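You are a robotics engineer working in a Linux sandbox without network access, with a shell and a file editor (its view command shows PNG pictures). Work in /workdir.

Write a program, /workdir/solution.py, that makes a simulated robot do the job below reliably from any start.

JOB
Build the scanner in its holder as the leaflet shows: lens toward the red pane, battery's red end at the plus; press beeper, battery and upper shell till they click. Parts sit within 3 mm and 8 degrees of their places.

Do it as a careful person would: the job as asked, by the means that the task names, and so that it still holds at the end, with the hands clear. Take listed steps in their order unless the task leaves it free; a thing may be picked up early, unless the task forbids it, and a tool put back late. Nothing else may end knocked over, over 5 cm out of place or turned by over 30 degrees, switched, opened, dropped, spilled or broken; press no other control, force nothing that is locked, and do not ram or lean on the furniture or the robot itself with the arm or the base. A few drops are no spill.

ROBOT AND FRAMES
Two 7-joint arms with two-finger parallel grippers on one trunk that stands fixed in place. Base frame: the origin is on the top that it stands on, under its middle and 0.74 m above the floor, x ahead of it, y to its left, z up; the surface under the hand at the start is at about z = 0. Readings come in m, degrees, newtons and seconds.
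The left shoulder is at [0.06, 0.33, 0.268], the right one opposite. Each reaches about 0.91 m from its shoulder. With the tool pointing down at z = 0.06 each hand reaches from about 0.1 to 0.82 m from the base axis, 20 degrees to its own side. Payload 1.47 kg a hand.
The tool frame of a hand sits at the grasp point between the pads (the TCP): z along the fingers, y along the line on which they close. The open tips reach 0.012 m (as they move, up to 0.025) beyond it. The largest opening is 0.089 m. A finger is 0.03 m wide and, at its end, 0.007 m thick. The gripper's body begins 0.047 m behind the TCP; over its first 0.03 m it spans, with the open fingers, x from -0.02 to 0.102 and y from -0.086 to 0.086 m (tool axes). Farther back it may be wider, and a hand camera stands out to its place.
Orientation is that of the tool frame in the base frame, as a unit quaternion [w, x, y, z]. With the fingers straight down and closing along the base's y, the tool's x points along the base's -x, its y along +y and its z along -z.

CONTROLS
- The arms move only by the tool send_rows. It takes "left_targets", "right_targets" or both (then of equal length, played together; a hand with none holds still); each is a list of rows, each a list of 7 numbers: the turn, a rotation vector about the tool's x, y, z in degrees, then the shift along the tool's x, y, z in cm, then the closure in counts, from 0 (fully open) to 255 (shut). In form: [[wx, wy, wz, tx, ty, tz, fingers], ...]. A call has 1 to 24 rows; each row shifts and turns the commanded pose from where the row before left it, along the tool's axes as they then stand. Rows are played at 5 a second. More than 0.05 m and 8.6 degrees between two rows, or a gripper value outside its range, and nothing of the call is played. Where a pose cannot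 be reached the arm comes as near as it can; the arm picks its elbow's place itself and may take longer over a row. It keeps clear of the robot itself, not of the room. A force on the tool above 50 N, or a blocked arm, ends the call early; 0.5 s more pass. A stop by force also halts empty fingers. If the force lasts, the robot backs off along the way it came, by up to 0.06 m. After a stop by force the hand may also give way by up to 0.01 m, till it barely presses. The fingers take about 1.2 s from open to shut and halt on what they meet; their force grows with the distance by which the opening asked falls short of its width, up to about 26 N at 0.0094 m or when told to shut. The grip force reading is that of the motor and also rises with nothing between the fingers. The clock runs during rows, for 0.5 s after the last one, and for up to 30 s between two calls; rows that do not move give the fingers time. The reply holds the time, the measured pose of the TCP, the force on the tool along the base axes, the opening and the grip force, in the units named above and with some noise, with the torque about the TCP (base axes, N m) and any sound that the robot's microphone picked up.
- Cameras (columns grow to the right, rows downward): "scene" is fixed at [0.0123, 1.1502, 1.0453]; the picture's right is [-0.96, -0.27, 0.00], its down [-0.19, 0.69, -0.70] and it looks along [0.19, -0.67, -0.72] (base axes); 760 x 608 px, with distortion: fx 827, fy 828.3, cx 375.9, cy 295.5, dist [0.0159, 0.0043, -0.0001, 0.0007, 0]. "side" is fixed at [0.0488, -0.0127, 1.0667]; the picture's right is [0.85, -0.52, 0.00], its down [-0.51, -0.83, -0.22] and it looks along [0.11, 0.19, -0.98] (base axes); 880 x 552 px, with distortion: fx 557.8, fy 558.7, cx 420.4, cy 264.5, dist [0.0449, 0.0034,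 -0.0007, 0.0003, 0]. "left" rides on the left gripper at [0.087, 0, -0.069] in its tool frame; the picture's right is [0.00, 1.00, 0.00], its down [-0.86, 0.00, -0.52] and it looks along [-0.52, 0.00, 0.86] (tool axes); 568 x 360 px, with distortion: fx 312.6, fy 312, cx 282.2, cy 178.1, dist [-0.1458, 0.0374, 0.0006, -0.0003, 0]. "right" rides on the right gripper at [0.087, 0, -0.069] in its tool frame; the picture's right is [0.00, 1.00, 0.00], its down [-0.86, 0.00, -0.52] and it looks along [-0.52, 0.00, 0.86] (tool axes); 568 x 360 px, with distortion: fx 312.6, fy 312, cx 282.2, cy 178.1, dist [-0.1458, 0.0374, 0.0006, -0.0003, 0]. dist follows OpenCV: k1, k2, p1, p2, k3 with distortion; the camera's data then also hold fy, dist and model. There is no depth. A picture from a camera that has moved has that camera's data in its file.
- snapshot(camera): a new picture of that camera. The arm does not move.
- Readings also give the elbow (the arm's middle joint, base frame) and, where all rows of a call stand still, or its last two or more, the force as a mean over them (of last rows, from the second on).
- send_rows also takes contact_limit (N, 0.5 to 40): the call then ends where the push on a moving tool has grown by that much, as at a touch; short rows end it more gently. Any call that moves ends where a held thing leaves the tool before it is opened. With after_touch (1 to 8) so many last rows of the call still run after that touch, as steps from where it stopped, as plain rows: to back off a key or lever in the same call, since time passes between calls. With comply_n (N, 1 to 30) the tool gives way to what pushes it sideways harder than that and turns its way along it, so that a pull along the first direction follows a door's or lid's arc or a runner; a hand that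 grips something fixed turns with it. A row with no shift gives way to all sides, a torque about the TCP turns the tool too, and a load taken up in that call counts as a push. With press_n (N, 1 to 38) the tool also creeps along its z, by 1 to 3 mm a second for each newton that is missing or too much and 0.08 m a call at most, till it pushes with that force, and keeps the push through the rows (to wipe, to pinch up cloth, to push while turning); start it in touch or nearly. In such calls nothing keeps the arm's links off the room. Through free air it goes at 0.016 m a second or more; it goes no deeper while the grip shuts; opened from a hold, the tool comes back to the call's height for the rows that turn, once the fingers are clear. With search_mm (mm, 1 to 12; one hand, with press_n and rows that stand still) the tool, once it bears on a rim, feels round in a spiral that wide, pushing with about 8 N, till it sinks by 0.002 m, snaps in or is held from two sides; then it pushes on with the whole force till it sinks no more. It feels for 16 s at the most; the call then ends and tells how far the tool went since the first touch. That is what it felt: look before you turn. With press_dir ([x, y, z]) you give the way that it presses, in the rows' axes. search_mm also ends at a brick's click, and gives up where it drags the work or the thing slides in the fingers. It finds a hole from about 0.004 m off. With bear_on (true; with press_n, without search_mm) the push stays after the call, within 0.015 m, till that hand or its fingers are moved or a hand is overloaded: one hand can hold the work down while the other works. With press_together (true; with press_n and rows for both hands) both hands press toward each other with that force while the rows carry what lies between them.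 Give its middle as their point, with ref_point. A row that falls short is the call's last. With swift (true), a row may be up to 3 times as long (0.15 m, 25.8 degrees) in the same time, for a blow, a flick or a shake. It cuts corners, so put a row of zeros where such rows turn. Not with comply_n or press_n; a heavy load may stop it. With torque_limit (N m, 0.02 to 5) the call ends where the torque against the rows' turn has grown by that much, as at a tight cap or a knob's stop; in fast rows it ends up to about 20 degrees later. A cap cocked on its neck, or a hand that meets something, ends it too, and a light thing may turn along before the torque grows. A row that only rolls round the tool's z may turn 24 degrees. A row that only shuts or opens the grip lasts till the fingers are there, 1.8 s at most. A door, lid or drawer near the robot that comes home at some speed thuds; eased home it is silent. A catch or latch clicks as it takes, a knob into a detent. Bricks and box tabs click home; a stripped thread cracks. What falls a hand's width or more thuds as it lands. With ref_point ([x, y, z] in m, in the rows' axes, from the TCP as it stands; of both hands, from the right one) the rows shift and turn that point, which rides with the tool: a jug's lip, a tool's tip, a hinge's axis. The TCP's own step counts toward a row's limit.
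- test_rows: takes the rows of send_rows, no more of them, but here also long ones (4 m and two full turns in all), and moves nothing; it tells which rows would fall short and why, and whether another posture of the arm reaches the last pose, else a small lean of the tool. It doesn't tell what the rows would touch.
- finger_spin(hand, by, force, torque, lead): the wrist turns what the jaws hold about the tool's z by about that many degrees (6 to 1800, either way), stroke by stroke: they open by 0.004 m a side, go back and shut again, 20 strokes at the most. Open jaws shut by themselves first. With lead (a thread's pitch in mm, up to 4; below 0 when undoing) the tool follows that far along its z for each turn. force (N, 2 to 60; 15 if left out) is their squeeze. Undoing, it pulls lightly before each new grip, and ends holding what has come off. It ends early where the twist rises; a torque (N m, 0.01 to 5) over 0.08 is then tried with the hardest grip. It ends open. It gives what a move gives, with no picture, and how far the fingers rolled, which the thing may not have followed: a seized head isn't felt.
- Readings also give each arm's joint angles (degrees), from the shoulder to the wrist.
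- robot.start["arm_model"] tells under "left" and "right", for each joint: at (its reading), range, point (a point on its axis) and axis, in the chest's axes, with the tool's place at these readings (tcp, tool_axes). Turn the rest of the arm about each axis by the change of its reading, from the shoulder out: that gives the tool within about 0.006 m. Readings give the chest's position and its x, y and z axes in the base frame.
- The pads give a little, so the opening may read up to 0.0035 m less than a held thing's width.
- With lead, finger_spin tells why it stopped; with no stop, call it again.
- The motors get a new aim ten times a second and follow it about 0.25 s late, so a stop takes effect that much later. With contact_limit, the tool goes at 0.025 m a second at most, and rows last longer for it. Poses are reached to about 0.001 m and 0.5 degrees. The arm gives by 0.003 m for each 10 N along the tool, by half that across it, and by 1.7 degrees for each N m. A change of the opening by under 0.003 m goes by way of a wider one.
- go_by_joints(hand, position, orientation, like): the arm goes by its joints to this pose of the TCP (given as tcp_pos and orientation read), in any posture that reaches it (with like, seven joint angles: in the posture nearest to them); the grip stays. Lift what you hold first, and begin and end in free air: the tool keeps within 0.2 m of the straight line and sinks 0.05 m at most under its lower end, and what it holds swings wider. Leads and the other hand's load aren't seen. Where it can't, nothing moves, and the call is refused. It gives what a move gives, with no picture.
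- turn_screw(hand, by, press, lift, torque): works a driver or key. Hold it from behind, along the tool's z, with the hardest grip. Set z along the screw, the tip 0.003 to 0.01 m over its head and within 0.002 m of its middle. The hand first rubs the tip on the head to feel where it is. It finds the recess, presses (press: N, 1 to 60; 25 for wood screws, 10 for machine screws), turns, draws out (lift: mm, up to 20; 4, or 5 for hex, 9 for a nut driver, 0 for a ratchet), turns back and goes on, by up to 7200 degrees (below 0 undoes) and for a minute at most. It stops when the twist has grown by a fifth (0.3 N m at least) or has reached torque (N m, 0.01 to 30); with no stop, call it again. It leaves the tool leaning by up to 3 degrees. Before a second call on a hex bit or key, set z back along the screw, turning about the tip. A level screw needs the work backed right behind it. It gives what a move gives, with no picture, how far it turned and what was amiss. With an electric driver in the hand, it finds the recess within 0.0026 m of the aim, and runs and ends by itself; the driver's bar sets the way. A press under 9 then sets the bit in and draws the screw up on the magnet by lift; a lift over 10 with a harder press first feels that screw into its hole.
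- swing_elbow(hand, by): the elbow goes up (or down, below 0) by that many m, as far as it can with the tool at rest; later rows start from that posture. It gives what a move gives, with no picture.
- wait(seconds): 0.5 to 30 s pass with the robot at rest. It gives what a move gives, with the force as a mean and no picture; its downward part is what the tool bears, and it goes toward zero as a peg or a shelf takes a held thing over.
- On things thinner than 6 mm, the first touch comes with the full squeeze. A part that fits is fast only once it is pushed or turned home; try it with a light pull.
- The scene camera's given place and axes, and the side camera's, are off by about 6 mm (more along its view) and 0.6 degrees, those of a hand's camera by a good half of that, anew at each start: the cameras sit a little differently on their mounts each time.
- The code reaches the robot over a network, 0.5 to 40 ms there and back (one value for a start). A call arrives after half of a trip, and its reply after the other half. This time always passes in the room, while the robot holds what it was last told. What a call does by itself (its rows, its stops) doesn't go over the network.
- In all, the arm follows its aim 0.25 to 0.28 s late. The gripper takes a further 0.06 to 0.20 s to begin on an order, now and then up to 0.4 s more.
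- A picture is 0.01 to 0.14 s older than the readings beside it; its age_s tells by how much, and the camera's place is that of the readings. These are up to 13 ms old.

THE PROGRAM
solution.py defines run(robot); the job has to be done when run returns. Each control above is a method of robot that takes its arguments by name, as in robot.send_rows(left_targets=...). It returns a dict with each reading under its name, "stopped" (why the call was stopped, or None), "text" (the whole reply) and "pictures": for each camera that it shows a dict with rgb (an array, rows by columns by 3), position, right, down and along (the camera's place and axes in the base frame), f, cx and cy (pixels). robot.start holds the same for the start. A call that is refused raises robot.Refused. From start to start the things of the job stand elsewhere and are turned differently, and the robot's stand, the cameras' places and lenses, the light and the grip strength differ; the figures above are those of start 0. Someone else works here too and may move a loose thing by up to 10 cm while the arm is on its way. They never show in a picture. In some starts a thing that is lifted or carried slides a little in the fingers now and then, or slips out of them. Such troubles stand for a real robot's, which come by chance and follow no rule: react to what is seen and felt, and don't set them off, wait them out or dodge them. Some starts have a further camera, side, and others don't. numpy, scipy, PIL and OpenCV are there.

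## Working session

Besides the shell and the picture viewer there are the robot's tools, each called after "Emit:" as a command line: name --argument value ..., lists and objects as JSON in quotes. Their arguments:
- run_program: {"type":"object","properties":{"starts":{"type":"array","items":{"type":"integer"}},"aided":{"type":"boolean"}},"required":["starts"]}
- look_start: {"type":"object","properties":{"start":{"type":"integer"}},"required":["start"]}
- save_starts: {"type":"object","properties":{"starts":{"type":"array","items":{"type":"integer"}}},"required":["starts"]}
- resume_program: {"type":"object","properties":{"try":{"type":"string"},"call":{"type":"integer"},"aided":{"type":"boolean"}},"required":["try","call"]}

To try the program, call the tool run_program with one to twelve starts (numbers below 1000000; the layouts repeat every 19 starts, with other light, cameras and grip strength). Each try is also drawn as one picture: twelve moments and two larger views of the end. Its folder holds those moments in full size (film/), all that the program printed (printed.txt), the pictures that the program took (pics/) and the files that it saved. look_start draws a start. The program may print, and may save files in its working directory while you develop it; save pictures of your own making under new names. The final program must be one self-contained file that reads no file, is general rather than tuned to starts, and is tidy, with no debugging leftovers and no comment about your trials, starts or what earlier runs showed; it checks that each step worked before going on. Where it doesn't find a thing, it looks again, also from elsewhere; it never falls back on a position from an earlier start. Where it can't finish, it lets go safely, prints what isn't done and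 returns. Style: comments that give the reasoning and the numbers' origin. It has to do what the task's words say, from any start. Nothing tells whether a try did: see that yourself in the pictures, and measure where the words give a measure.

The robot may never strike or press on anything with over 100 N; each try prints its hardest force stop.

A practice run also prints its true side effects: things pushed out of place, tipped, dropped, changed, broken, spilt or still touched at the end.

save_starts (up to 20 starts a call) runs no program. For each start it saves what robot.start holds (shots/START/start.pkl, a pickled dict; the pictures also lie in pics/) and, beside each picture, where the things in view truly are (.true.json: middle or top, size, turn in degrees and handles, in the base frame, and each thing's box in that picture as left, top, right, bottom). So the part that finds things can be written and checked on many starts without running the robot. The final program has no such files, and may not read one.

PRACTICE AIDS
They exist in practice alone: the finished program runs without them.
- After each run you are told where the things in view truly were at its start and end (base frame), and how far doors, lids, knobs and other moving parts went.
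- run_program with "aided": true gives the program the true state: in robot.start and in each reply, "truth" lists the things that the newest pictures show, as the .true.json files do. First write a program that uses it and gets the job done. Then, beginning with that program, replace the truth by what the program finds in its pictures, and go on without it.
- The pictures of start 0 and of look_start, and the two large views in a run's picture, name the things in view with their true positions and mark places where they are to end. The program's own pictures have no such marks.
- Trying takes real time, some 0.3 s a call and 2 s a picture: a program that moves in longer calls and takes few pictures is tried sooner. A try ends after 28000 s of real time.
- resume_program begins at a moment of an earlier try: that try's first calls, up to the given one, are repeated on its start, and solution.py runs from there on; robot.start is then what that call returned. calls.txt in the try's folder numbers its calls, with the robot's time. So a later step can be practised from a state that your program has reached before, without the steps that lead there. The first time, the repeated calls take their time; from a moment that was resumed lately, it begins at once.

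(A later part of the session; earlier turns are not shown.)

```bash
cd /workdir; cat src/devhooks.py src/lib.py src/mk.sh src/t7.py src/t1.py; cat dev/show.py; ls runs dev; python3 tr.py
```

```text
# ---- development hooks ----
import pickle, time, os
np.set_printoptions(suppress=True, precision=2, linewidth=200)
TRUTH, N, CUR = {}, [0, 0], ["start"]
NAMES = {LOWER: 'lower scanner shell', ENGINE: 'scan engine', PANE: 'red scanner pane', LENS: 'green lamp lens', BOARD: 'green circuit board', BEEPER: 'black beeper', SWITCH: 'white trigger switch', TRIGGER: 'orange trigger', BATTERY: 'blue battery', CONTACT: 'charging contact plate', UPPER: 'upper scanner shell', RACK: 'small parts rack', FULL_RACK: 'small parts rack'}
KEYS = dict({p.name: p for p in PARTS}, holder=HOLDER, rack=RACK, leaflet=LEAFLET)
def note(*a): print(*a)
def sp(p): return "none" if p is None else f"{p.t*1000} yaw {p.yaw:.1f} tilt {p.tilt:.1f}"
def sm(m): return f"mount {m.fix.t*1000} {Rotation.from_matrix(m.fix.R).as_rotvec(degrees=True)}"
def middle_of(shape): return (shape.corners.min(0) + shape.corners.max(0)) / 2
def versus(shape, pose):
    t = TRUTH.get(NAMES.get(shape))
    if t is None or pose is None: return ""
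    per = getattr(shape, 'period', 360)
    return f"<err {(pose(middle_of(shape)) - t['centre'])*1000} yaw {(pose.yaw - t['yaw'] + per/2) % per - per/2:.1f} tilt {t['tilt']}>"
def true_slip(arm):
    t = TRUTH.get(NAMES[arm.load.part])
    if t is None: return ""
    return f"{(arm.pose.inv()(t['centre']) - arm.load.tool.inv()(middle_of(arm.load.part)))*1000} tilt {t['tilt']}"
def install():
    _call, _look, _build_in = Cell.call, Arm.look, Job.build_in
    def call(self, control, **k):
        r = _call(self, control, **k); N[0] += 1
        for t in r.get('truth', []) or []: TRUTH[t['name']] = t
        ex = [l for l in r['text'].split('\n') if not l.startswith(('left', 'right', 'clock', 'chest')) and control in ('send_rows', 'wait') and 'stopped in' not in l] + [l for l in r['text'].split('\n') if 'heard' in l and control == 'go_by_joints']
        if (r['stopped'] and 'as much as was asked' not in r['stopped']) or ex: print('      call', N[0], control, (r['stopped'] or '')[:110], ex)
        return r
    def look(self):
        v = _look(self); N[1] += 1
        pickle.dump(dict(pictures={self.name: self.cell.reading['pictures'][self.name]}, reading={k: x for k, x in self.cell.reading.items() if k not in ('pictures', 'truth', 'arm_model')}, truth=dict(TRUTH), fix=(self.mount.fix.R, self.mount.fix.t), free=np.packbits(v.free), places=places_of(self.cell), load=self.load and (self.load.part.name, self.load.tool.R, self.load.tool.t), caller=__import__('sys')._getframe(1).f_code.co_name), open(f'{CUR[0].replace(" ", "")}_{N[1]:03d}.pkl', 'wb'))
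        note(f"      pic {N[1]} call {N[0]}")
        return v
    def build_in(self, part):
        CUR[0] = part.name; print('=====', part.name, 'call', N[0], 'clock', self.cell.reading['clock'], 'cpu', round(time.process_time()))
        pickle.dump(dict(places=places_of(self.cell), fix=[(a.mount.fix.R, a.mount.fix.t) for a in self.arms], rest=[a.rest for a in self.arms], closure=[a.closure for a in self.arms], truth=TRUTH, first=FIRST[0], done=[p.name for p in self.done], N=N), open(f'state{N[0]}.pk', 'wb'))
        return _build_in(self, part)
    Cell.call, Arm.look, Job.build_in = call, look, build_in
def places_of(cell): return {n: (cell.table.places[s].R, cell.table.places[s].t) for n, s in KEYS.items() if s in cell.table.places}
FIRST, RESUME, _run = [None], None, run
def restore(robot, path):
    S = pickle.load(open(path, 'rb')); FIRST[0] = robot.start = S['first']; job = Job(robot); N[:] = S['N']; TRUTH.update(S['truth'])
    job.cell.call('wait', seconds=0.5); job.places.update({KEYS[n]: Pose(*p) for n, p in S['places'].items()}); job.done += [KEYS[n] for n in S['done']]
    for a, f, r, c in zip(job.arms, S['fix'], S['rest'], S['closure']): a.mount.fix = Pose(*f); a.rest = r; a.closure = c
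    return job
def run(robot):
    install()
    if RESUME:
        job = restore(robot, RESUME)
        for part in PARTS[len(job.done):]: job.build_in(part)
        for arm in job.arms: arm.park()
        return
    FIRST[0] = {k: v for k, v in robot.start.items() if k != 'pictures'}; FIRST[0]['pictures'] = {k: robot.start['pictures'][k] for k in ('left', 'right')}
    for t in robot.start.get('truth', []): TRUTH[t['name']] = t
    _run(robot)
    print('END clock', 'cpu', round(time.process_time()))
import sys,glob,pickle,os,time
for f in sorted(glob.glob('/workdir/src/s[0-9]_*.py')): exec(compile(open(f).read(),f,'exec'))
exec(compile(open('/workdir/src/devhooks.py').read(),'devhooks','exec'))
np.set_printoptions(suppress=True,precision=2,linewidth=170)
sys.path.append('/workdir');from mont import mont
def load(run,pat='*'):
    out=[]
    for f in sorted(glob.glob(f'/workdir/runs/{run}/{pat}_[0-9][0-9][0-9].pkl'),key=lambda f:f[-7:]):
        d=pickle.load(open(f,'rb'));h=list(d['pictures'])[0];m=Mount();m.fix=Pose(*d['fix']);v=View(d['pictures'][h],m)
        v.free=np.unpackbits(d['free'])[:v.free.size].reshape(v.free.shape)>0;v.name=os.path.basename(f)[:-4];v.arm=h;v.d=d
        w,x,y,z=d['reading'][h+'_orientation'];v.hand=Pose(Rotation.from_quat([x,y,z,w]).as_matrix(),d['reading'][h+'_tcp_pos']);v.width=d['reading'][h+'_width'];out.append(v)
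    return out
def tpose(t): return Pose.flat(*t['centre'][:2],t['centre'][2]-t['size'][2]/2,t['yaw'])
def draw(items,view,scale=2,g=0.6,crop=None,others=()):
    im=cv2.resize((255*(view.rgb[...,::-1]/255.)**g).astype(np.uint8),None,fx=scale,fy=scale,interpolation=cv2.INTER_CUBIC);U=[]
    for shape,pose in items:
        keep=shape.visible(pose,view,others);uv=(view.project(pose(shape.points[keep]))+.5)*scale-.5;U.append(uv)
        for u in uv: cv2.circle(im,(int(u[0]*16),int(u[1]*16)),10,(255,0,255),-1,cv2.LINE_AA,4)
    if crop:
        U=np.vstack(U);c=(U.min(0)+U.max(0))/2 if len(U) else np.array([284,180])*scale
        im=cv2.getRectSubPix(im,(int(crop[0]*scale),int(crop[1]*scale)),(int(c[0])+.5,int(c[1])+.5))
    return im
SH={'lower scanner shell':LOWER,'upper scanner shell':UPPER,'scan engine':ENGINE,'green circuit board':BOARD,'black beeper':BEEPER,'white trigger switch':SWITCH,'orange trigger':TRIGGER,'small parts rack':RACK,'leaflet':LEAFLET,'red scanner pane':PANE,'green lamp lens':LENS,'charging contact plate':CONTACT,'blue battery':BATTERY}
NAME={v:k for k,v in SH.items()}
#!/bin/bash
# mk.sh dev [extra files] | final
cd /workdir/src
if [ "$1" = final ]; then cat s[0-9]_*.py | grep -v '^ *note(' > ../solution.py; else shift; cat s[0-9]_*.py devhooks.py "$@" > ../solution.py; fi
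python3 -c "import ast;ast.parse(open('../solution.py').read())" && wc -l ../solution.py
from lib import *
import lib
from tr import truth
class R:
    def __init__(s,n): s.start=pickle.load(open(f'/workdir/shots/{n}/start.pkl','rb'))
os.chdir('/workdir');sys.path.append('/workdir/dev')
HOLD=pickle.load(open('/workdir/dev/holders.pk','rb'))
def setup(n):
    job=Job(R(n));T=truth(n);P=job.places
    P[LEAFLET]=tpose(T['leaflet'])*at(0,-96.5);h=HOLD[n];P[HOLDER]=Pose.flat(*h.t[:2],0,h.yaw)
    for name,sh in SH.items():
        if sh is not LEAFLET: P[sh]=standing(sh,tpose(T[name]),.008 if getattr(sh,'in_rack',None) else 0)
    for a in job.arms: a.rest=a.q
    for a in job.arms: a.rest=a.plan([hand_pose((0.26, 0.53 * a.side, 0.25), 45 * a.side)])[1]
    return job
if __name__=='__main__':
  for n in map(int,sys.argv[1:]):
    job=setup(n);out=[];t0=time.time()
    for part in PARTS:
        pl=Planner(job.cell,part,job.goal(part));pose=job.places[part];w=pl.direct(pose)
        if w and w[0].cost+w[1].cost<1.2: pass
        elif w and w[0].cost<=2.5: out.append(f"{part.name[:3]} {w[0].arm.name[0]}{w[0].cost:.1f}/{w[1].cost:.1f}"+('*' if (w[0].pose*w[0].grip.tool).tilt<175 else '')+('' if w[0].spare>.015 else f' s{w[0].spare*1000:.0f}'))
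        else:
            try:
                pick,put=pl.relay(pose);out.append(f"{part.name[:3]} RELAY[{len(pl.seats)}] {pick.arm.name[0]}{pick.cost:.1f} lean {180-(pick.pose*pick.grip.tool).tilt:.0f} w{pick.grip.width*1000:.0f} to {put.pose.t[0]:.2f},{put.pose.t[1]:.2f}")
            except TypeError: out.append(f"{part.name[:3]} FAIL[{len(pl.seats)}]")
        job.places[part]=job.goal(part)
    print(n,f'{time.time()-t0:.0f}s',' | '.join(out),flush=True)
from lib import *
class R:
    def __init__(s,n): s.start=pickle.load(open(f'/workdir/shots/{n}/start.pkl','rb'))
note=lambda *a:None
for run in sys.argv[1:]:
    V=load(run,'survey');TRUTH.clear();TRUTH.update(V[-1].d['truth']);t0=time.time();out=[]
    job=Job(R(int(run.split('start')[1])%19));_s=job.table.sight
    def sight(f,v):
        m,p=_s(f,v);sh=f[0].shape;t=TRUTH.get(NAMES.get(sh,'leaflet' if sh is LEAFLET else ''));bad=''
        if t and p:
            tp=tpose(t)*(at(0,-96.5) if sh is LEAFLET else Pose());per=getattr(sh,'period',360)
            if np.linalg.norm((p.t-tp.t)[:2])>.015 or (per>30 and abs((p.yaw-tp.yaw+per/2)%per-per/2)>8): bad=f'XX({p.t[0]:.2f},{p.t[1]:.2f},{wrap(p.yaw-tp.yaw):.0f})'
        out.append(f"{getattr(sh,'name','')[-6:]} {m:.2f}{bad}");return m,p
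    job.table.sight=sight
    for name, shape, turns in (("leaflet", LEAFLET, (-135, -44)), ("holder", HOLDER, (0, 360))):
        merit, pose = job.table.sight([Finder(shape, turns=turns)], V);job.places[shape]=pose
    import lib;lib.note=note
    job.take_stock(V);print(run,round(time.time()-t0),'s',' |'.join(out))
import sys,pickle,glob,cv2,numpy as np
sys.path.append('/workdir');from mont import mont
# show.py run cols scale gamma crop(x0,x1,y0,y1) numbers...
run=glob.glob(f'/workdir/runs/{sys.argv[1]}*')[0];cols=int(sys.argv[2]);sc=float(sys.argv[3]);g=float(sys.argv[4]);x0,x1,y0,y1=map(int,sys.argv[5].split(','));ims=[]
for n in sys.argv[6:]:
    for f in sorted(glob.glob(f'{run}/*_{int(n):03d}.pkl') if n.isdigit() else glob.glob(f'{run}/{n}_*.pkl')):
        p=list(pickle.load(open(f,'rb'))['pictures'].values())[0]
        im=cv2.resize((255*(p['rgb'][y0:y1,x0:x1,::-1]/255.)**g).astype(np.uint8),None,fx=sc,fy=sc,interpolation=cv2.INTER_CUBIC)
        cv2.putText(im,f.split('/')[-1][:-4],(5,15),0,0.5,(0,255,255),1);ims.append(im)
mont(ims,'/tmp/a.png',cols)
dev:
arm0.py
arm1.py
ba2.py
core.py
e1.py
e2.py
e3.py
e4.py
e5.py
e6.py
f1.py
f2.py
f3.py
find0.py
h1.pk
h2.pk
hdr.py
holders.pk
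job1.py
k003L.npy
kin.py
kin0.py
m1.py
m10.py
m2.py
m3.py
m4.py
m5.py
m6.py
m7.py
m8.py
m9.py
meas.py
mk.sh
mv.py
o1.py
o2.py
o3.py
o4.py
o5.py
o6.py
o7.py
p1.py
p2.py
parts0.py
r003.pk
show.py
vis0.py
x1.py
x2.py
x3.py
x4.py
x5.py
x6.py
xlib.py

runs:
002_start0
003_start1
004_start17
005_start17
006_start4
007_start4
008_start4
009_start4
010_start4
011_start6
011_start9
012_start6
013_start6
014_start6
015_start6
016_start4
017_start6
018_start6
019_start19
019_start20
019_start21
019_start22
019_start23
019_start24
019_start25
019_start26
019_start27
019_start28
019_start29
019_start30
020_start19
020_start20
020_start29
0 ['scene', 'right', 'left', 'side'] [0.4  0.53 0.35] [0.46 0.04 0.25] [-0.     0.     0.268] scene [0.01 1.15 1.05]
    blabeep 0.51,-0.03,-32 | blubatt 0.30,0.06,-85 | chaplat 0.34,0.11,-85 | greboar 0.33,-0.05,67 | grelens 0.30,0.11,-85 | lealeaf 0.56,0.22,-85 | lowshel 0.18,0.47,-6 | oratrig 0.41,-0.08,68 | redpane 0.25,0.11,-85 | scaengi 0.40,-0.18,-64 | smarack 0.30,0.09,-85 | uppshel 0.44,0.56,-121 | whiswit 0.19,-0.07,-83
1 ['scene', 'right', 'left', 'side'] [0.43 0.17 0.29] [ 0.37 -0.13  0.33] [0.    0.    0.268] scene [ 0.31 -0.61  0.76]
    blabeep 0.17,0.05,37 | blubatt 0.26,-0.19,-106 | chaplat 0.32,-0.15,-106 | greboar 0.33,-0.06,161 | grelens 0.27,-0.14,-106 | lealeaf 0.56,0.02,-77 | lowshel 0.20,0.18,-99 | oratrig 0.23,-0.28,-145 | redpane 0.23,-0.13,-106 | scaengi 0.15,-0.25,157 | smarack 0.27,-0.16,-106 | uppshel 0.29,0.48,-151 | whiswit 0.34,-0.28,9
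2 ['scene', 'right', 'left', 'side'] [0.46 0.23 0.32] [ 0.44 -0.14  0.25] [ 0.    -0.     0.268] scene [ 0.3  -0.69  0.67]
    blabeep 0.34,-0.24,-168 | blubatt 0.18,-0.19,-88 | chaplat 0.23,-0.13,-88 | greboar 0.46,-0.24,52 | grelens 0.18,-0.13,-88 | lealeaf 0.54,0.09,-93 | lowshel 0.27,0.29,-97 | oratrig 0.36,0.19,-60 | redpane 0.14,-0.14,-88 | scaengi 0.18,-0.26,40 | smarack 0.18,-0.16,-88 | uppshel 0.30,0.49,-109 | whiswit 0.26,-0.05,60
3 ['scene', 'right', 'left', 'side'] [0.38 0.08 0.3 ] [ 0.49 -0.4   0.3 ] [-0.    -0.     0.268] scene [ 0.23 -0.79  0.7 ]
    blabeep 0.21,-0.30,95 | blubatt 0.36,-0.26,-74 | chaplat 0.39,-0.19,-74 | greboar 0.21,-0.43,28 | grelens 0.34,-0.20,-74 | lealeaf 0.61,-0.03,-91 | lowshel 0.39,0.11,86 | oratrig 0.18,-0.17,176 | redpane 0.30,-0.22,-74 | scaengi 0.48,-0.13,106 | smarack 0.35,-0.23,-74 | uppshel 0.21,0.31,7 | whiswit 0.20,-0.25,-33
4 ['scene', 'right', 'left', 'side'] [0.43 0.17 0.3 ] [ 0.44 -0.13  0.29] [ 0.    -0.     0.268] scene [ 0.47 -0.74  0.48]
    blabeep 0.16,-0.20,-22 | blubatt 0.31,-0.13,-94 | chaplat 0.36,-0.08,-94 | greboar 0.29,-0.27,171 | grelens 0.31,-0.08,-94 | lealeaf 0.60,0.07,-90 | lowshel 0.40,0.21,43 | oratrig 0.46,-0.25,-93 | redpane 0.27,-0.07,-94 | scaengi 0.14,-0.02,156 | smarack 0.31,-0.10,-94 | uppshel 0.46,0.44,-145 | whiswit 0.31,-0.32,-104
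5 ['scene', 'right', 'left', 'side'] [0.38 0.09 0.31] [ 0.45 -0.3   0.26] [-0.     0.     0.268] scene [-0.08  0.07  1.05]
    blabeep 0.29,-0.26,-3 | blubatt 0.16,-0.17,-76 | chaplat 0.19,-0.10,-76 | greboar 0.16,-0.29,-174 | grelens 0.14,-0.12,-76 | lealeaf 0.55,-0.00,-87 | lowshel 0.20,0.20,103 | oratrig 0.22,-0.38,-15 | redpane 0.10,-0.13,-76 | scaengi 0.31,-0.29,101 | smarack 0.15,-0.14,-76 | uppshel 0.31,0.38,-70 | whiswit 0.44,-0.24,-131
6 ['scene', 'right', 'left', 'side'] [0.33 0.5  0.35] [0.46 0.02 0.24] [-0.     0.     0.268] scene [ 0.35 -0.58  0.65]
    blabeep 0.32,-0.07,-102 | blubatt 0.29,0.01,-93 | chaplat 0.34,0.07,-93 | greboar 0.49,0.03,53 | grelens 0.30,0.07,-93 | lealeaf 0.61,0.29,-92 | lowshel 0.36,0.44,68 | oratrig 0.37,-0.08,-34 | redpane 0.25,0.07,-93 | scaengi 0.11,0.03,154 | smarack 0.30,0.04,-93 | uppshel 0.10,0.59,-95 | whiswit 0.21,-0.16,76
7 ['scene', 'right', 'left', 'side'] [0.37 0.14 0.32] [ 0.43 -0.18  0.26] [-0.    -0.     0.268] scene [-0.02 -0.12  1.11]
    blabeep 0.16,-0.31,-80 | blubatt 0.32,-0.20,-75 | chaplat 0.34,-0.14,-75 | greboar 0.06,-0.14,-162 | grelens 0.30,-0.15,-75 | lealeaf 0.59,-0.03,-88 | lowshel 0.37,0.20,36 | oratrig 0.17,0.08,126 | redpane 0.26,-0.16,-75 | scaengi 0.27,-0.28,49 | smarack 0.31,-0.18,-75 | uppshel 0.36,0.48,-1 | whiswit 0.45,-0.10,-159
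8 ['scene', 'right', 'left', 'side'] [0.45 0.12 0.25] [ 0.42 -0.19  0.24] [-0.    -0.     0.268] scene [-0.24 -0.33  1.  ]
    blabeep 0.11,-0.23,-112 | blubatt 0.35,-0.21,-89 | chaplat 0.40,-0.15,-89 | greboar 0.13,-0.04,-167 | grelens 0.35,-0.15,-89 | lealeaf 0.60,0.07,-90 | lowshel 0.34,0.22,96 | oratrig 0.47,-0.05,-118 | redpane 0.31,-0.15,-89 | scaengi 0.39,-0.07,154 | smarack 0.35,-0.18,-89 | uppshel 0.32,0.41,147 | whiswit 0.56,-0.32,-167
9 ['scene', 'right', 'left', 'side'] [0.39 0.06 0.31] [ 0.37 -0.28  0.34] [ 0.    -0.     0.268] scene [-0.17 -0.44  0.91]
    blabeep 0.14,-0.17,-88 | blubatt 0.24,-0.32,-107 | chaplat 0.30,-0.28,-107 | greboar 0.37,-0.39,-172 | grelens 0.25,-0.27,-107 | lealeaf 0.58,-0.01,-89 | lowshel 0.28,0.11,-59 | oratrig 0.32,-0.17,-134 | redpane 0.21,-0.26,-107 | scaengi 0.38,-0.32,115 | smarack 0.25,-0.29,-107 | uppshel 0.39,0.32,119 | whiswit 0.45,-0.26,61
10 ['scene', 'right', 'left', 'side'] [0.43 0.17 0.31] [ 0.37 -0.12  0.3 ] [-0.    -0.     0.268] scene [-0.21 -0.4   0.85]
    blabeep 0.34,-0.33,-127 | blubatt 0.29,-0.21,-73 | chaplat 0.32,-0.15,-73 | greboar 0.05,-0.25,17 | grelens 0.28,-0.16,-73 | lealeaf 0.54,0.09,-90 | lowshel 0.25,0.29,-95 | oratrig 0.23,-0.06,44 | redpane 0.23,-0.17,-73 | scaengi 0.35,-0.07,-176 | smarack 0.28,-0.18,-73 | uppshel 0.28,0.48,-111 | whiswit 0.40,-0.14,96
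11 ['scene', 'right', 'left', 'side'] [0.36 0.14 0.33] [ 0.44 -0.15  0.27] [0.    0.    0.268] scene [-0.21 -0.37  0.92]
    blabeep 0.09,-0.04,164 | blubatt 0.23,-0.20,-87 | chaplat 0.27,-0.14,-87 | greboar 0.27,-0.29,98 | grelens 0.23,-0.14,-87 | lealeaf 0.51,-0.06,-100 | lowshel 0.18,0.17,-168 | oratrig 0.06,-0.12,52 | redpane 0.18,-0.14,-87 | scaengi 0.08,-0.00,-144 | smarack 0.23,-0.17,-87 | uppshel 0.31,0.42,-76 | whiswit 0.23,-0.37,-38
12 ['scene', 'right', 'left', 'side'] [0.38 0.27 0.32] [ 0.38 -0.07  0.32] [-0.     0.     0.268] scene [-0.21  0.48  0.96]
    blabeep 0.17,-0.20,90 | blubatt 0.31,-0.14,-100 | chaplat 0.36,-0.09,-100 | greboar 0.28,-0.38,163 | grelens 0.32,-0.08,-100 | lealeaf 0.60,0.06,-89 | lowshel 0.33,0.28,-81 | oratrig 0.03,-0.24,-158 | redpane 0.27,-0.07,-100 | scaengi 0.11,-0.01,52 | smarack 0.31,-0.11,-100 | uppshel 0.34,0.49,-107 | whiswit 0.15,-0.11,51
13 ['scene', 'right', 'left', 'side'] [0.43 0.17 0.25] [ 0.42 -0.19  0.3 ] [-0.     0.     0.268] scene [-0.01 -0.44  0.88]
    blabeep 0.32,-0.31,19 | blubatt 0.16,-0.10,-113 | chaplat 0.22,-0.07,-113 | greboar 0.36,-0.12,166 | grelens 0.18,-0.05,-113 | lealeaf 0.57,0.07,-88 | lowshel 0.19,0.18,121 | oratrig 0.35,-0.18,-29 | redpane 0.14,-0.04,-113 | scaengi 0.25,-0.31,176 | smarack 0.17,-0.08,-113 | uppshel 0.21,0.40,-100 | whiswit 0.44,-0.03,-166
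14 ['scene', 'right', 'left', 'side'] [0.38 0.08 0.29] [ 0.42 -0.19  0.3 ] [-0.    -0.     0.268] scene [0.58 0.74 0.66]
    blabeep 0.17,-0.25,-27 | blubatt 0.40,-0.21,-69 | chaplat 0.42,-0.14,-69 | greboar 0.10,-0.09,79 | grelens 0.38,-0.16,-69 | lealeaf 0.61,0.07,-92 | lowshel 0.28,0.23,-98 | oratrig 0.47,0.04,111 | redpane 0.34,-0.17,-69 | scaengi 0.23,-0.08,-102 | smarack 0.39,-0.18,-69 | uppshel 0.32,0.41,79 | whiswit 0.27,-0.40,-18
15 ['scene', 'right', 'left', 'side'] [0.54 0.03 0.3 ] [ 0.37 -0.28  0.33] [-0.     0.     0.268] scene [ 0.6  -0.68  0.78]
    blabeep 0.43,-0.21,-126 | blubatt 0.28,-0.25,-84 | chaplat 0.32,-0.19,-84 | greboar 0.13,-0.15,-27 | grelens 0.27,-0.20,-84 | lealeaf 0.60,-0.05,-93 | lowshel 0.28,0.11,81 | oratrig 0.34,-0.40,-158 | redpane 0.23,-0.20,-84 | scaengi 0.45,-0.43,24 | smarack 0.28,-0.22,-84 | uppshel 0.39,0.40,-52 | whiswit 0.19,-0.41,-37
16 ['scene', 'right', 'left', 'side'] [0.45 0.47 0.29] [0.46 0.03 0.3 ] [0.    0.    0.268] scene [-0.43 -0.44  0.35]
    blabeep 0.16,-0.15,69 | blubatt 0.20,0.07,-87 | chaplat 0.24,0.13,-87 | greboar 0.25,-0.04,52 | grelens 0.20,0.13,-87 | lealeaf 0.61,0.23,-90 | lowshel 0.33,0.47,-62 | oratrig 0.47,0.35,-179 | redpane 0.15,0.12,-87 | scaengi 0.37,0.00,-10 | smarack 0.20,0.10,-87 | uppshel 0.11,0.62,-74 | whiswit 0.40,0.13,78
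17 ['scene', 'right', 'left', 'side'] [0.41 0.21 0.29] [ 0.38 -0.09  0.33] [ 0.    -0.     0.268] scene [-0.12 -0.3   0.92]
    blabeep 0.17,-0.05,-42 | blubatt 0.27,-0.22,-81 | chaplat 0.30,-0.16,-81 | greboar 0.12,-0.18,-43 | grelens 0.26,-0.17,-81 | lealeaf 0.55,0.05,-97 | lowshel 0.19,0.23,-88 | oratrig 0.21,-0.30,123 | redpane 0.21,-0.17,-81 | scaengi 0.32,-0.09,-55 | smarack 0.26,-0.19,-81 | uppshel 0.30,0.46,-80 | whiswit 0.38,-0.13,-55
18 ['scene', 'right', 'left', 'side'] [0.35 0.53 0.35] [0.39 0.03 0.29] [-0.     0.     0.268] scene [0.04 1.06 0.69]
    blabeep 0.07,0.11,-129 | blubatt 0.29,0.04,-80 | chaplat 0.32,0.10,-80 | greboar 0.46,-0.12,-160 | grelens 0.28,0.09,-80 | lealeaf 0.61,0.26,-91 | lowshel 0.38,0.41,79 | oratrig 0.22,0.36,-116 | redpane 0.23,0.08,-80 | scaengi 0.47,0.16,-7 | smarack 0.28,0.07,-80 | uppshel 0.17,0.53,-157 | whiswit 0.37,-0.06,-59
```

View /workdir/start0/pics/000_scene.png

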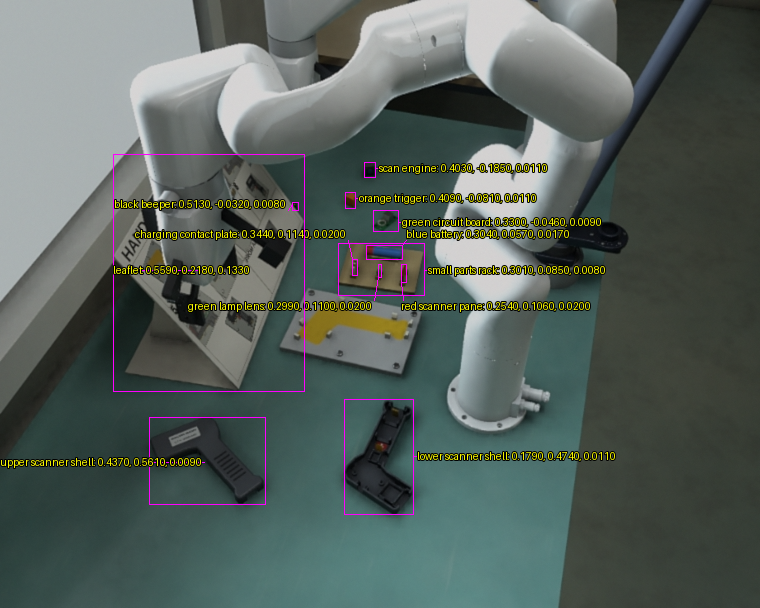

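```bash
cd /workdir; grep -v "pic \|track" runs/020_start19/printed.txt | cut -c1-220 | head -90; ls runs/020_start19 | head -50
```

```text
   leaflet 1.36 [463.25 207.12   0.  ] yaw -84.9 tilt 0.0
   holder 1.73 [306.71 253.54   0.  ] yaw -90.4 tilt 0.0
   calibrated right 5 [305.28 249.47  -0.37] yaw -90.4 tilt 0.0 0.92 mount [-3.12 -1.26  1.02] [-0.23 -0.26  0.16]
   calibrated left 4 [304.87 249.59  -0.31] yaw -90.1 tilt 0.0 0.94 mount [2.29 1.68 3.63] [ 0.06  0.02 -0.05]
   stock rack           1.57 [301.92  84.28  -0.  ] yaw -85.1 tilt 0.0 <err [ 0.92 -0.72  7.5 ] yaw -0.1 tilt 0>
   stock upper shell    1.54 [434.84 561.34  -0.  ] yaw -121.7 tilt 0.0 <err [-2.01  0.48 -0.45] yaw 0.3 tilt 0>
   stock lower shell    1.63 [178.09 473.61  -0.  ] yaw -6.2 tilt 0.0 <err [-1.1  -0.32 -0.  ] yaw -0.2 tilt 0>
   stock trigger        1.64 [407.9  -80.43  -0.  ] yaw 68.2 tilt 0.0 <err [-1.16  0.44 -0.  ] yaw 0.2 tilt 0>
   stock circuit board  1.08 [328.48 -44.92  -0.  ] yaw 66.5 tilt 0.0 <err [-1.52  1.08 -0.5 ] yaw -0.5 tilt 0>
   stock trigger switch 1.37 [187.4  -70.12  -0.  ] yaw 104.2 tilt 0.0 <err [-0.6   0.88 -0.5 ] yaw 7.2 tilt 0>
   stock scan engine    1.16 [ 401.88 -184.44   -0.  ] yaw -60.0 tilt 0.0 <err [-1.15  1.61  0.05] yaw 4.0 tilt 0>
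   stock beeper         1.45 [511.01 -30.9   -0.  ] yaw 6.7 tilt 0.0 <err [-1.99  1.1   0.05] yaw 8.7 tilt 0>
===== lower shell call 44 clock 55.6 cpu 17
   direct left 2.1 1.6 spare 0.016
   confirm 0.89 <err [-0.65 -0.78 -0.  ] yaw -0.1 tilt 0>
   confirm 0.87 <err [-0.46 -0.39 -0.  ] yaw -0.1 tilt 0>
   both <err [-0.51 -0.48 -0.  ] yaw -0.1 tilt 0>
   shut 35.9 of 36.0 [ 0.46 -0.35 -0.12]
   baseline 0.69 [-0.02  0.25 -0.52] yaw -0.4 tilt 0.8
   hold 0.79 slip [ 0.54  0.   -0.18] turn -0.3 width 35.9 true [0.95 0.1  0.3 ] tilt 0
   probe 0 aim [0. 0.] at [-0.42  0.53] heights [0.33] clicks 0
   home [-0.51  0.62  0.15] clicks 0
   inspect 0.86 [-0.01  0.52  0.41] yaw -0.3 tilt 0.3 true <err [-1.08 -0.21 -0.31] yaw -0.1 tilt 0>
   shell 0.84 [-0.05  0.29  0.  ] yaw -0.3 tilt 0.0
===== scan engine call 65 clock 95.6 cpu 19
   direct left 0.0 0.1 spare 0.016
   confirm 0.87 <err [-0.54  0.57  0.05] yaw -1.0 tilt 0>
   confirm 0.77 <err [-0.23  0.52  0.05] yaw -0.8 tilt 0>
   both <err [-0.35  0.56  0.05] yaw -0.5 tilt 0>
   shut 21.3 of 20.6 [-0.07 -0.02  0.03]
   baseline 0.80 [-0.05  0.77 -1.62] yaw -0.5 tilt 1.9
   hold 0.84 slip [ 0.02  0.   -0.55] turn -2.2 width 21.3 true [0.05 0.32 0.55] tilt 0
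   shell 0.82 [0.03 0.32 0.  ] yaw -0.2 tilt 0.0
   probe 0 aim [0. 0.] at [ 1.55 -1.05] heights [7.81 0.71] clicks 0
   inspect 0.90 [0.22 0.49 1.49] yaw 0.1 tilt 1.0 true <err [ 0.78  0.22 -0.46] yaw -0.3 tilt 0>
===== red pane call 87 clock 122.1 cpu 20
   direct left 0.1 0.1 spare 0.016
   confirm 0.82 <err [-0.77  0.13 -0.5 ] yaw 0.5 tilt 0>
   confirm 0.61 <err [-1.33  0.22 -0.5 ] yaw 0.7 tilt 0>
   both <err [-0.81  0.15 -0.5 ] yaw 1.2 tilt 0>
   shut 30.2 of 30.0 [-0.31  0.28 -0.49]
   baseline 0.65 [ 0.37 -0.82 -1.41] yaw 0.7 tilt 0.3
   hold 0.85 slip [ 1.33  0.   -0.48] turn -0.0 width 30.2 true [-0.52  0.18  0.1 ] tilt 0
   shell 0.79 [ 0.73 -0.29  0.  ] yaw 0.1 tilt 0.0
   probe 0 aim [0. 0.] at [0.3  1.13] heights [8.56] clicks 0
   probe 1 aim [ 0.  -0.2] at [0.3  0.59] heights [11.37] clicks 0
   probe 2 aim [-0.2 -0.4] at [ 0.   -0.51] heights [11.1] clicks 0
   probe 3 aim [-0.8  0.2] at [-1.07 -0.78] heights [11.15] clicks 0
   probe 4 aim [-0.8  0.4] at [-0.77  0.35] heights [9.49] clicks 0
   probe 5 aim [ 1.  -0.4] at [-0.66 -0.95] heights [11.72] clicks 0
   probe 6 aim [ 1.  -0.4] at [ 2.02 -1.09] heights [11.61] clicks 0
   probe 7 aim [ 1.  -0.2] at [1.96 0.26] heights [10.44] clicks 0
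   probe 8 aim [ 0.8 -0.4] at [0.02 0.76] heights [9.38] clicks 0
   probe 9 aim [ 0.8 -0.6] at [-0.52  0.39] heights [11.49] clicks 0
   probe 10 aim [ 0.8 -0.6] at [ 0.7  -0.99] heights [11.7] clicks 0
   probe 11 aim [1. 0.] at [ 1.78 -0.65] heights [11.21] clicks 0
   probe 12 aim [1. 0.] at [ 2.38 -1.27] heights [11.42] clicks 0
   probe 13 aim [1. 0.] at [0.36 0.91] heights [0.52] clicks 0
   home [0.65 0.99 0.52] clicks 0
   inspect 0.85 [0.14 0.73 1.03] yaw 0.1 tilt 2.1 true <err [ 0.34 -0.97 -1.01] yaw -0.2 tilt 0>
===== lamp lens call 121 clock 174.2 cpu 21
   direct left 0.1 0.1 spare 0.016
   confirm 0.95 <err [-1.18 -0.49 -0.5 ] yaw 0.5 tilt 0>
   confirm 0.90 <err [-1.74 -0.25 -0.5 ] yaw 0.3 tilt 0>
   both <err [-1.5  -0.32 -0.5 ] yaw 0.5 tilt 0>
   shut 14.0 of 14.0 [-0.1  -0.58  0.47]
   baseline 0.70 [-0.29 -1.49 -1.32] yaw -0.2 tilt 2.4
   hold 0.76 slip [0.24 0.   0.01] turn 1.4 width 14.0 true [-1.03 -0.1   0.4 ] tilt 0
   shell 0.82 [ 0.05 -0.49  0.  ] yaw -0.1 tilt 0.0
   probe 0 aim [0. 0.] at [ 0.42 -0.84] heights [11.61] clicks 0
   probe 1 aim [-0.2  0.2] at [-0.75  1.18] heights [0.41] clicks 0
   home [-0.76  1.22  0.41] clicks 0
   inspect 0.94 [-0.57  0.26  1.1 ] yaw 0.0 tilt 1.7 true <err [-0.79 -0.16 -1.01] yaw -0.2 tilt 0>
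===== circuit board call 143 clock 203.6 cpu 21
   direct left 0.1 0.1 spare 0.016
   confirm 0.88 <err [-1.31  0.31 -0.5 ] yaw 0.7 tilt 0>
   confirm 0.83 <err [-1.47  0.54 -0.5 ] yaw 0.7 tilt 0>
   both <err [-1.41  0.44 -0.5 ] yaw 0.7 tilt 0>
   shut 14.0 of 13.7 [-0.99 -0.7  -0.12]
   baseline 0.79 [-0.16  0.01 -1.26] yaw -0.3 tilt 2.6
   hold 0.79 slip [-0.64 -0.    3.43] turn -3.3 width 14.0 true [-1.16 -0.56  3.6 ] tilt 0
   shell 0.81 [-0.08 -0.4   0.  ] yaw 0.0 tilt 0.0
   probe 0 aim [0. 0.] at [0.16 0.7 ] heights [3.91 3.81] clicks 0
   probe 1 aim [-0.2 -0.4] at [-0.18  0.35] heights [7.11 3.5  3.48] clicks 0
   probe 2 aim [ 0.  -0.8] at [-0.46  0.61] heights [7.41 3.31 3.2 ] clicks 0
   probe 3 aim [ 0.2 -0.8] at [-0.39  0.28] heights [8.53] clicks 0
   probe 4 aim [ 0.4 -0.8] at [ 1.46 -5.75] heights [9.73] clicks 0
   probe 5 aim [ 0.4 -0.8] at [ 0.16 -0.71] heights [9.19] clicks 0
   probe 6 aim [1.2 0. ] at [0.79 1.22] heights [9.2] clicks 0
   probe 7 aim [ 1.2 -0.2] at [ 2.51 -0.95] heights [9.29] clicks 0
calls.txt
circuitboard_036.pkl
circuitboard_037.pkl
circuitboard_038.pkl
circuitboard_039.pkl
film
film.png
lamplens_031.pkl
lamplens_032.pkl
lamplens_033.pkl
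lamplens_034.pkl
lamplens_035.pkl
lowershell_016.pkl
lowershell_017.pkl
lowershell_018.pkl
lowershell_019.pkl
lowershell_020.pkl
pics
printed.txt
redpane_026.pkl
redpane_027.pkl
redpane_028.pkl
redpane_029.pkl
redpane_030.pkl
scanengine_021.pkl
scanengine_022.pkl
scanengine_023.pkl
scanengine_024.pkl
scanengine_025.pkl
solution.py
start_001.pkl
start_002.pkl
start_003.pkl
start_004.pkl
start_005.pkl
start_006.pkl
start_007.pkl
start_008.pkl
start_009.pkl
start_010.pkl
start_011.pkl
start_012.pkl
start_013.pkl
start_014.pkl
start_015.pkl
state121.pk
state143.pk
state44.pk
state65.pk
state87.pk
```

```bash
cd /workdir; grep -l "search_mm" dev/*.py runs/*/solution.py; grep -n "search_mm" dev/*.py | cut -c1-260; grep -h "probe\|home" runs/020_start20/printed.txt runs/020_start29/printed.txt | cut -c1-120 | head -50
```

```text
dev/job1.py
dev/x1.py
runs/011_start6/solution.py
runs/011_start9/solution.py
runs/012_start6/solution.py
runs/013_start6/solution.py
runs/014_start6/solution.py
runs/015_start6/solution.py
runs/016_start4/solution.py
runs/017_start6/solution.py
runs/018_start6/solution.py
runs/019_start19/solution.py
runs/019_start20/solution.py
runs/019_start21/solution.py
runs/019_start22/solution.py
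runs/019_start23/solution.py
runs/019_start24/solution.py
runs/019_start25/solution.py
runs/019_start26/solution.py
runs/019_start27/solution.py
runs/019_start28/solution.py
runs/019_start29/solution.py
runs/019_start30/solution.py
dev/job1.py:108:            r=arm.send([np.zeros(6)]*2,press_n=10,search_mm=4);print('search',(arm.pose.t-target.t)*1000,r['text'][:400])
dev/x1.py:35:        r=arm.send([np.zeros(6)]*2,press_n=6,search_mm=4);print('search',(arm.pose.t-target.t)*1000,arm.pose.gap(target),r['stopped'],arm.read('mean force'),arm.read('torque'));arm.look(part.name);print(TRUTH[NAMES[part.name]],TRUTH['orange trigge
   probe 0 aim [0. 0.] at [-0.81  0.96] heights [6.55 2.33 2.31] clicks 0
   probe 1 aim [ 0.2 -0.2] at [-0.06 -0.66] heights [0.58] clicks 0
   home [-0.06 -0.78  0.2 ] clicks 0
   probe 0 aim [0. 0.] at [-0.59 -0.47] heights [5.88 0.68] clicks 0
   probe 0 aim [0. 0.] at [-1.29 -0.81] heights [0.38] clicks 0
   home [-0.86  0.34  0.58] clicks 0
   probe 0 aim [0. 0.] at [ 0.13 -0.08] heights [0.19] clicks 0
   home [ 0.35 -0.14 -0.11] clicks 0
   probe 0 aim [0. 0.] at [ 0.9  -0.01] heights [4.17 4.26] clicks 0
   probe 1 aim [-0.4  0. ] at [-0.97  0.1 ] heights [4.26 4.26] clicks 0
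   probe 2 aim [ 0.  -0.6] at [ 1.26 -0.84] heights [4.36 4.36] clicks 0
   probe 3 aim [0.  0.6] at [-0.09 -0.18] heights [4.07 3.97] clicks 0
   probe 4 aim [0. 1.] at [-0.33  0.68] heights [7.84 3.99 3.49 3.39] clicks 0
   probe 5 aim [-0.2 -1.2] at [ 0.64 -0.09] heights [3.34 3.34] clicks 0
   probe 6 aim [-0.4 -1.2] at [-1.05 -0.97] heights [3.54 3.36] clicks 0
   probe 7 aim [0.6 1.2] at [-0.01  0.3 ] heights [3.25 3.13] clicks 0
   probe 8 aim [ 0.  -1.2] at [-0.53 -0.82] heights [3.63 3.45] clicks 0
   probe 9 aim [0.8 1.2] at [0.78 1.18] heights [3.12 3.02] clicks 0
   probe 10 aim [ 0.2 -1.4] at [ 0.17 -0.79] heights [3.27 3.27] clicks 0
   probe 11 aim [-0.8  1.4] at [-1.09  0.35] heights [3.29 3.27] clicks 0
   probe 12 aim [-0.4  1.6] at [0.06 1.6 ] heights [3.15 3.17] clicks 0
   probe 13 aim [ 0.4 -1.6] at [-0.14 -0.65] heights [3.36 3.36] clicks 0
   probe 14 aim [1.6 0.6] at [ 0.99 -0.23] heights [3.26 3.27] clicks 0
   probe 15 aim [ 0.4 -1.8] at [ 0.77 -0.46] heights [3.27 3.27] clicks 0
   probe 16 aim [-1.   1.4] at [0.71 0.5 ] heights [3.39 3.29] clicks 0
   probe 17 aim [-1.   1.4] at [-0.92  0.74] heights [3.29 3.3 ] clicks 0
   probe 18 aim [ 0.2 -1.8] at [-0.06 -0.8 ] heights [3.18 3.16] clicks 0
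   probe 19 aim [ 0.4 -1.8] at [-0.01 -0.8 ] heights [3.33 3.3 ] clicks 0
   probe 20 aim [1.8 0.8] at [ 0.99 -0.42] heights [3.16 3.06] clicks 0
   probe 21 aim [ 0.2 -2. ] at [ 0.36 -0.82] heights [3.19 3.09] clicks 0
   probe 22 aim [1.8 0.8] at [ 0.71 -0.78] heights [3.45 3.43] clicks 0
   probe 23 aim [-2.  -0.2] at [ 0.19 -1.1 ] heights [3.48 3.36] clicks 0
   probe 24 aim [-2.  -0.2] at [-1.17  0.4 ] heights [3.06 2.8 ] clicks 0
   probe 25 aim [1.8 0.8] at [-0.56  1.37] heights [2.89 2.89] clicks 0
   probe 26 aim [1.8 0.8] at [0.8  1.16] heights [2.96 2.94] clicks 0
   probe 27 aim [2.  0.6] at [0.93 0.22] heights [3.22 3.13] clicks 0
   probe 28 aim [-2.  -0.6] at [-0.7  -0.75] heights [3.04 2.94] clicks 0
   probe 29 aim [-2.  -0.4] at [-1.01 -0.53] heights [3.1 3.1] clicks 0
   probe 0 aim [0. 0.] at [0.17 0.85] heights [0.71] clicks 0
   home [0.17 0.85 0.71] clicks 0
   probe 0 aim [0. 0.] at [-0.2   0.05] heights [1.22] clicks 0
   home [-0.02  0.27  1.12] clicks 0
   probe 0 aim [0. 0.] at [-0.61 -0.58] heights [1.11] clicks 0
   home [-0.98 -0.37  1.11] clicks 0
   probe 0 aim [0. 0.] at [0.08 0.54] heights [4.72 0.72] clicks 0
```

```bash
cd /workdir; for r in 012 013 014 015 016 017 018; do echo == $r; grep -v "pic " runs/${r}_*/printed.txt | cut -c1-170 | head -14; done
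```

```text
== 012
===== contact plate call 268 clock 338.5
right 1.6 [ 58.68  16.12  -8.67 113.48  14.07  58.64  45.  ] [66.13 30.92  4.3  91.79 10.31 61.84 65.  ]
first [342.89  69.47   6.96] yaw -91.6 tilt 0.0 0.79 truth [343.   69.    8.5] yaw -93.0 tilt 0.0
second [342.94  69.37   7.2 ] yaw -91.8 tilt 0.0 0.66
down False [-0.19  0.67 -0.81]
width 0.0242 27.9 [-0.2, -0.1, 0.4]
off [ 0.03 -0.    0.51]
in hand [ 0.37 -1.2  -0.93] yaw 3.9 tilt 2.6 0.29 0.0242
in hand [ 0.49 -1.52 -1.75] yaw 0.5 tilt 1.1 0.43 0.0242
shell [306.11 250.42  12.95] yaw -89.5 tilt 0.0 0.82
aligned [-0.18 -0.09 15.95]
in False [-0.08  0.71 -0.85] [-0.8, -2.3, 7.3] 0.0242
opened 0.0281 [0.3, 0.3, 0.1]
seated [ 0.09 -0.02  0.69] yaw 2.2 tilt 4.2 0.74
== 013
===== contact plate call 268 clock 338.5
right 1.6 [ 58.68  16.12  -8.67 113.48  14.07  58.64  45.  ] [66.13 30.92  4.3  91.79 10.31 61.84 65.  ]
first [342.78  69.47   6.94] yaw -91.7 tilt 0.0 0.83 truth [343.   69.    8.5] yaw -93.0 tilt 0.0
second [343.01  69.37   7.77] yaw -92.2 tilt 0.0 0.67
down False [-0.26  0.38 -0.18]
width 0.0239 27.8 [0.0, -0.8, 0.3]
off [-0.54 -0.    0.19]
in hand [ 0.5  -1.63  0.62] yaw 0.2 tilt 1.9 0.87 0.0239
in hand [ 0.39 -1.26  0.98] yaw 0.4 tilt 2.7 0.83 0.0239
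shell [305.91 250.5   13.21] yaw -89.5 tilt 0.0 0.86
aligned [ 0.21 -0.06 14.65]
in False [-0.39  0.34 -0.65] [0.8, 0.1, 4.5] 0.0239
opened 0.0279 [-1.3, -0.9, -0.1]
seated [-1.03 -0.82  0.09] yaw -0.5 tilt 2.3 0.76
== 014
===== contact plate call 268 clock 338.5
right 1.6 [ 58.68  16.12  -8.67 113.48  14.07  58.64  45.  ] [66.13 30.92  4.3  91.79 10.31 61.84 65.  ]
first [342.84  69.45   7.27] yaw -91.5 tilt 0.0 0.81 truth [343.   69.    8.5] yaw -93.0 tilt 0.0
second [342.93  69.33   7.59] yaw -91.8 tilt 0.0 0.67
down False [-0.38 -0.59 -0.5 ]
width 0.0242 28.2 [-0.1, 0.4, 1.0]
off [-0.3   0.    0.57]
in hand [ 0.56 -1.73  0.36] yaw -0.6 tilt 1.7 0.88 0.0242
in hand [ 0.42 -1.73  0.4 ] yaw 0.3 tilt 2.9 0.79 0.0242
shell [306.1  250.72  13.19] yaw -89.5 tilt 0.0 0.86
aligned [-0.03 -0.18 14.7 ]
in False [ 0.37  0.82 -0.7 ] [-0.5, -2.7, 7.0] 0.0242
opened 0.028 [0.6, -1.1, -0.9]
seated [-0.71 -0.28 -0.37] yaw 0.1 tilt 1.8 0.74
== 015
===== contact plate call 268 clock 338.5
right 1.6 [ 58.68  16.12  -8.67 113.48  14.07  58.64  45.  ] [66.13 30.92  4.3  91.79 10.31 61.84 65.  ]
first [342.77  69.52   7.06] yaw -91.8 tilt 0.0 0.79 truth [343.   69.    8.5] yaw -93.0 tilt 0.0
second [342.94  69.42   7.57] yaw -91.8 tilt 0.0 0.62
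down False [-0.39  0.12 -1.28]
width 0.0242 28.2 [-0.1, 0.4, 1.2]
off [-0.26 -0.    1.26]
in hand [ 0.66 -1.72  0.41] yaw -0.3 tilt 1.8 0.9 0.0242
in hand [ 0.51 -1.26  0.83] yaw 0.4 tilt 3.2 0.84 0.0242
shell [305.86 250.59  13.02] yaw -89.4 tilt 0.0 0.85
aligned [ 0.21  0.27 15.24]
in True [ 0.21  1.27 -0.26] [0.2, -0.7, 0.9] 0.0242
opened 0.028 [0.7, 0.4, 0.0]
seated [-0.17 -0.71 -0.38] yaw 1.0 tilt 2.4 0.78
== 016
A xy [1.18 0.77 0.83 0.7  0.93 0.9 ] z [0.41 0.49 0.38 0.51 0.38 0.69] tilt [0.28 0.23 0.27 0.28 0.3  0.29] yaw [0.28 0.15 0.17 0.17 0.17 0.18]
B xy [0.96 0.98 0.56 0.72 0.62 0.87] z [0.62 0.56 0.46 0.82 0.55 0.53] tilt [0.24 0.28 0.24 0.29 0.32 0.31] yaw [0.22 0.17 0.19 0.14 0.14 0.14]
C xy [0.94 0.57 0.8  0.73 0.77 0.78] z [0.75 0.59 0.41 0.44 0.61 0.77] tilt [0.24 0.27 0.27 0.25 0.24 0.25] yaw [0.25 0.18 0.19 0.21 0.24 0.24]
D xy [0.79 0.7  0.64 0.65 0.62 0.68] z [0.88 0.57 0.54 0.56 0.32 0.52] tilt [0.22 0.21 0.23 0.22 0.23 0.23] yaw [0.14 0.16 0.11 0.11 0.11 0.1 ]
== 017
===== contact plate call 268 clock 338.5
right 1.6 [ 58.68  16.12  -8.67 113.48  14.07  58.64  45.  ] [66.13 30.92  4.3  91.79 10.31 61.84 65.  ]
first [342.95  69.46   7.3 ] yaw -91.6 tilt 0.0 0.77 truth [343.   69.    8.5] yaw -93.0 tilt 0.0
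second [343.12  69.37   7.87] yaw -91.6 tilt 0.0 0.66
down False [ 0.23  0.27 -0.28]
width 0.0241 28.0 [0.2, 0.2, 0.1]
off [ 0.3  -0.    0.12]
in hand [ 0.63 -1.95  0.06] yaw -0.2 tilt 1.8 0.88 0.0241
in hand [ 0.47 -1.74  0.33] yaw 0.5 tilt 2.7 0.82 0.0241
shell [305.84 250.6   12.96] yaw -89.4 tilt 0.0 0.86
aligned [-0.17 -0.53 15.11]
in False [-0.37  0.17 -0.29] [0.9, -0.5, 4.7] 0.0241
opened 0.0279 [-1.3, -0.9, -0.1]
seated [-0.63 -0.13  0.45] yaw -0.2 tilt 2.3 0.78
== 018
===== contact plate call 268 clock 338.5
right 1.6 [ 58.68  16.12  -8.67 113.48  14.07  58.64  45.  ] [66.13 30.92  4.3  91.79 10.31 61.84 65.  ]
first [342.82  69.49   7.22] yaw -91.6 tilt 0.0 0.79 truth [343.   69.    8.5] yaw -93.0 tilt 0.0
second [342.94  69.36   7.66] yaw -91.7 tilt 0.0 0.68
down False [-0.2   0.27 -0.07]
width 0.0241 28.0 [-0.6, -1.0, 0.4]
off [-0.18  0.   -0.1 ]
in hand [ 0.45 -1.67  0.43] yaw -0.2 tilt 1.9 0.91 0.0241
in hand [ 0.3  -1.57  0.55] yaw 0.3 tilt 2.4 0.82 0.0241
shell [305.97 250.45  13.16] yaw -89.5 tilt 0.0 0.85
aligned [ 0.84  0.58 15.5 ]
in False [-0.96  0.88 -0.7 ] [-1.3, -2.2, 6.5] 0.0241
opened 0.028 [0.4, -0.5, 0.4]
seated [-1.1  -0.74  0.69] yaw -0.4 tilt 2.0 0.78
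```

```bash
cd /workdir; grep -h -B3 -A2 "^search" runs/0{06,07,08,09,10,11,12}*/printed.txt | cut -c1-260 | head -70; sed -n 20,45p dev/x1.py | cut -c1-300
```

```text
   call 232 send_rows stopped in row 8 (left hand): the force on the tool changed by as much as was asked; the commanded pose now li []
again True [ 1.72 -0.74 11.07] [-0.2, 0.3, 0.9] 0.0219
   call 233 send_rows stopped in row 2 (left hand): it sank and bears again, or is held from two sides; the commanded pose is now th ['the left tool went since the first touch: [-0.0029, 0.0018, -0.0119]']
search [-1.28  0.86 -1.03] clock: 292.9
left_tcp_pos: [0.3174, 0.2515, 0.056]
left_orientation: [0.007, 0.709, -0.705, 0.002]
    arm.rise(.2)
    try:
        arm.travel(hand_pose((.33,.12,.26),-90,80.));keep=L.rest;L.rest=L.q;c=(L.pose*held).t;print('shown at',c)
        job.cell.call('snapshot',camera='scene')
        for dx,dz in ((0,0),(.1,0),(-.06,.06)):
            eye=c+(dx,-.21,dz+.02);al=unit(c-eye);rt=-unit(np.cross(al,UP));cam=Pose(np.c_[rt,np.cross(al,rt),al],eye)
            try: R.closure=0;R.travel(cam*R.hand_in_camera);R.send([np.zeros(6)]*4);R.look('under')
            except Failed as e: print(e)
        R.park();L.rest=keep
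    except Failed as e: print(e)
    arm.travel(above(goal*h),q2)
    target=goal*held.inv()
    for dx,dy in ((0,0),(0,0),(-1,0),(0,1)):
        t=target.shifted((dx*MM,dy*MM,0));arm.move(t.shifted(UP*.03));arm.align(t.shifted(UP*0.015));print('aligned',(arm.pose.t-target.t)*1000,arm.pose.gap(target))
        hit=arm.feel(t.shifted(-UP*0.004),5,0.0015);print('in',hit,(arm.pose.t-target.t)*1000,arm.read('wrist_force'),arm.read('torque'))
        r=arm.send([np.zeros(6)]*2,press_n=6,search_mm=4);print('search',(arm.pose.t-target.t)*1000,arm.pose.gap(target),r['stopped'],arm.read('mean force'),arm.read('torque'));arm.look(part.name);print(TRUTH[NAMES[part.name]],TRUTH['orange trigger'])
        if arm.pose.t[2]-target.t[2]<.006: break
    for lim in (8,15,25):
        hit=arm.feel(arm.pose.shifted(-UP*0.008),lim,0.001);print('push',lim,hit,(arm.pose.t-target.t)*1000,arm.read('wrist_force'))
    arm.open_to(.044);arm.rise();arm.look(part.name);print(TRUTH[NAMES[part.name]])
    for x,y,z in [(20,-10,17),(-25,60,17),(30,48,17),(20,-62,17)]:
        tip=Pose(arm.pose.R,goal(np.array([x,y,z])*MM))*Pose(t=(0,0,-tip_reach(0)))
        arm.closure=250;arm.move(tip.shifted(UP*0.03),settle=4);arm.move(tip.shifted(UP*0.01))
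        for lim in (4,15,25):
            hit=arm.feel(tip.shifted(-UP*0.012),lim,0.001);print('press',lim,hit,(arm.pose.t-tip.t)*1000,arm.read('wrist_force'))
        arm.move(tip.shifted(UP*0.03));arm.look(part.name);print('TRUE',TRUTH.get(NAMES[part.name]))
```

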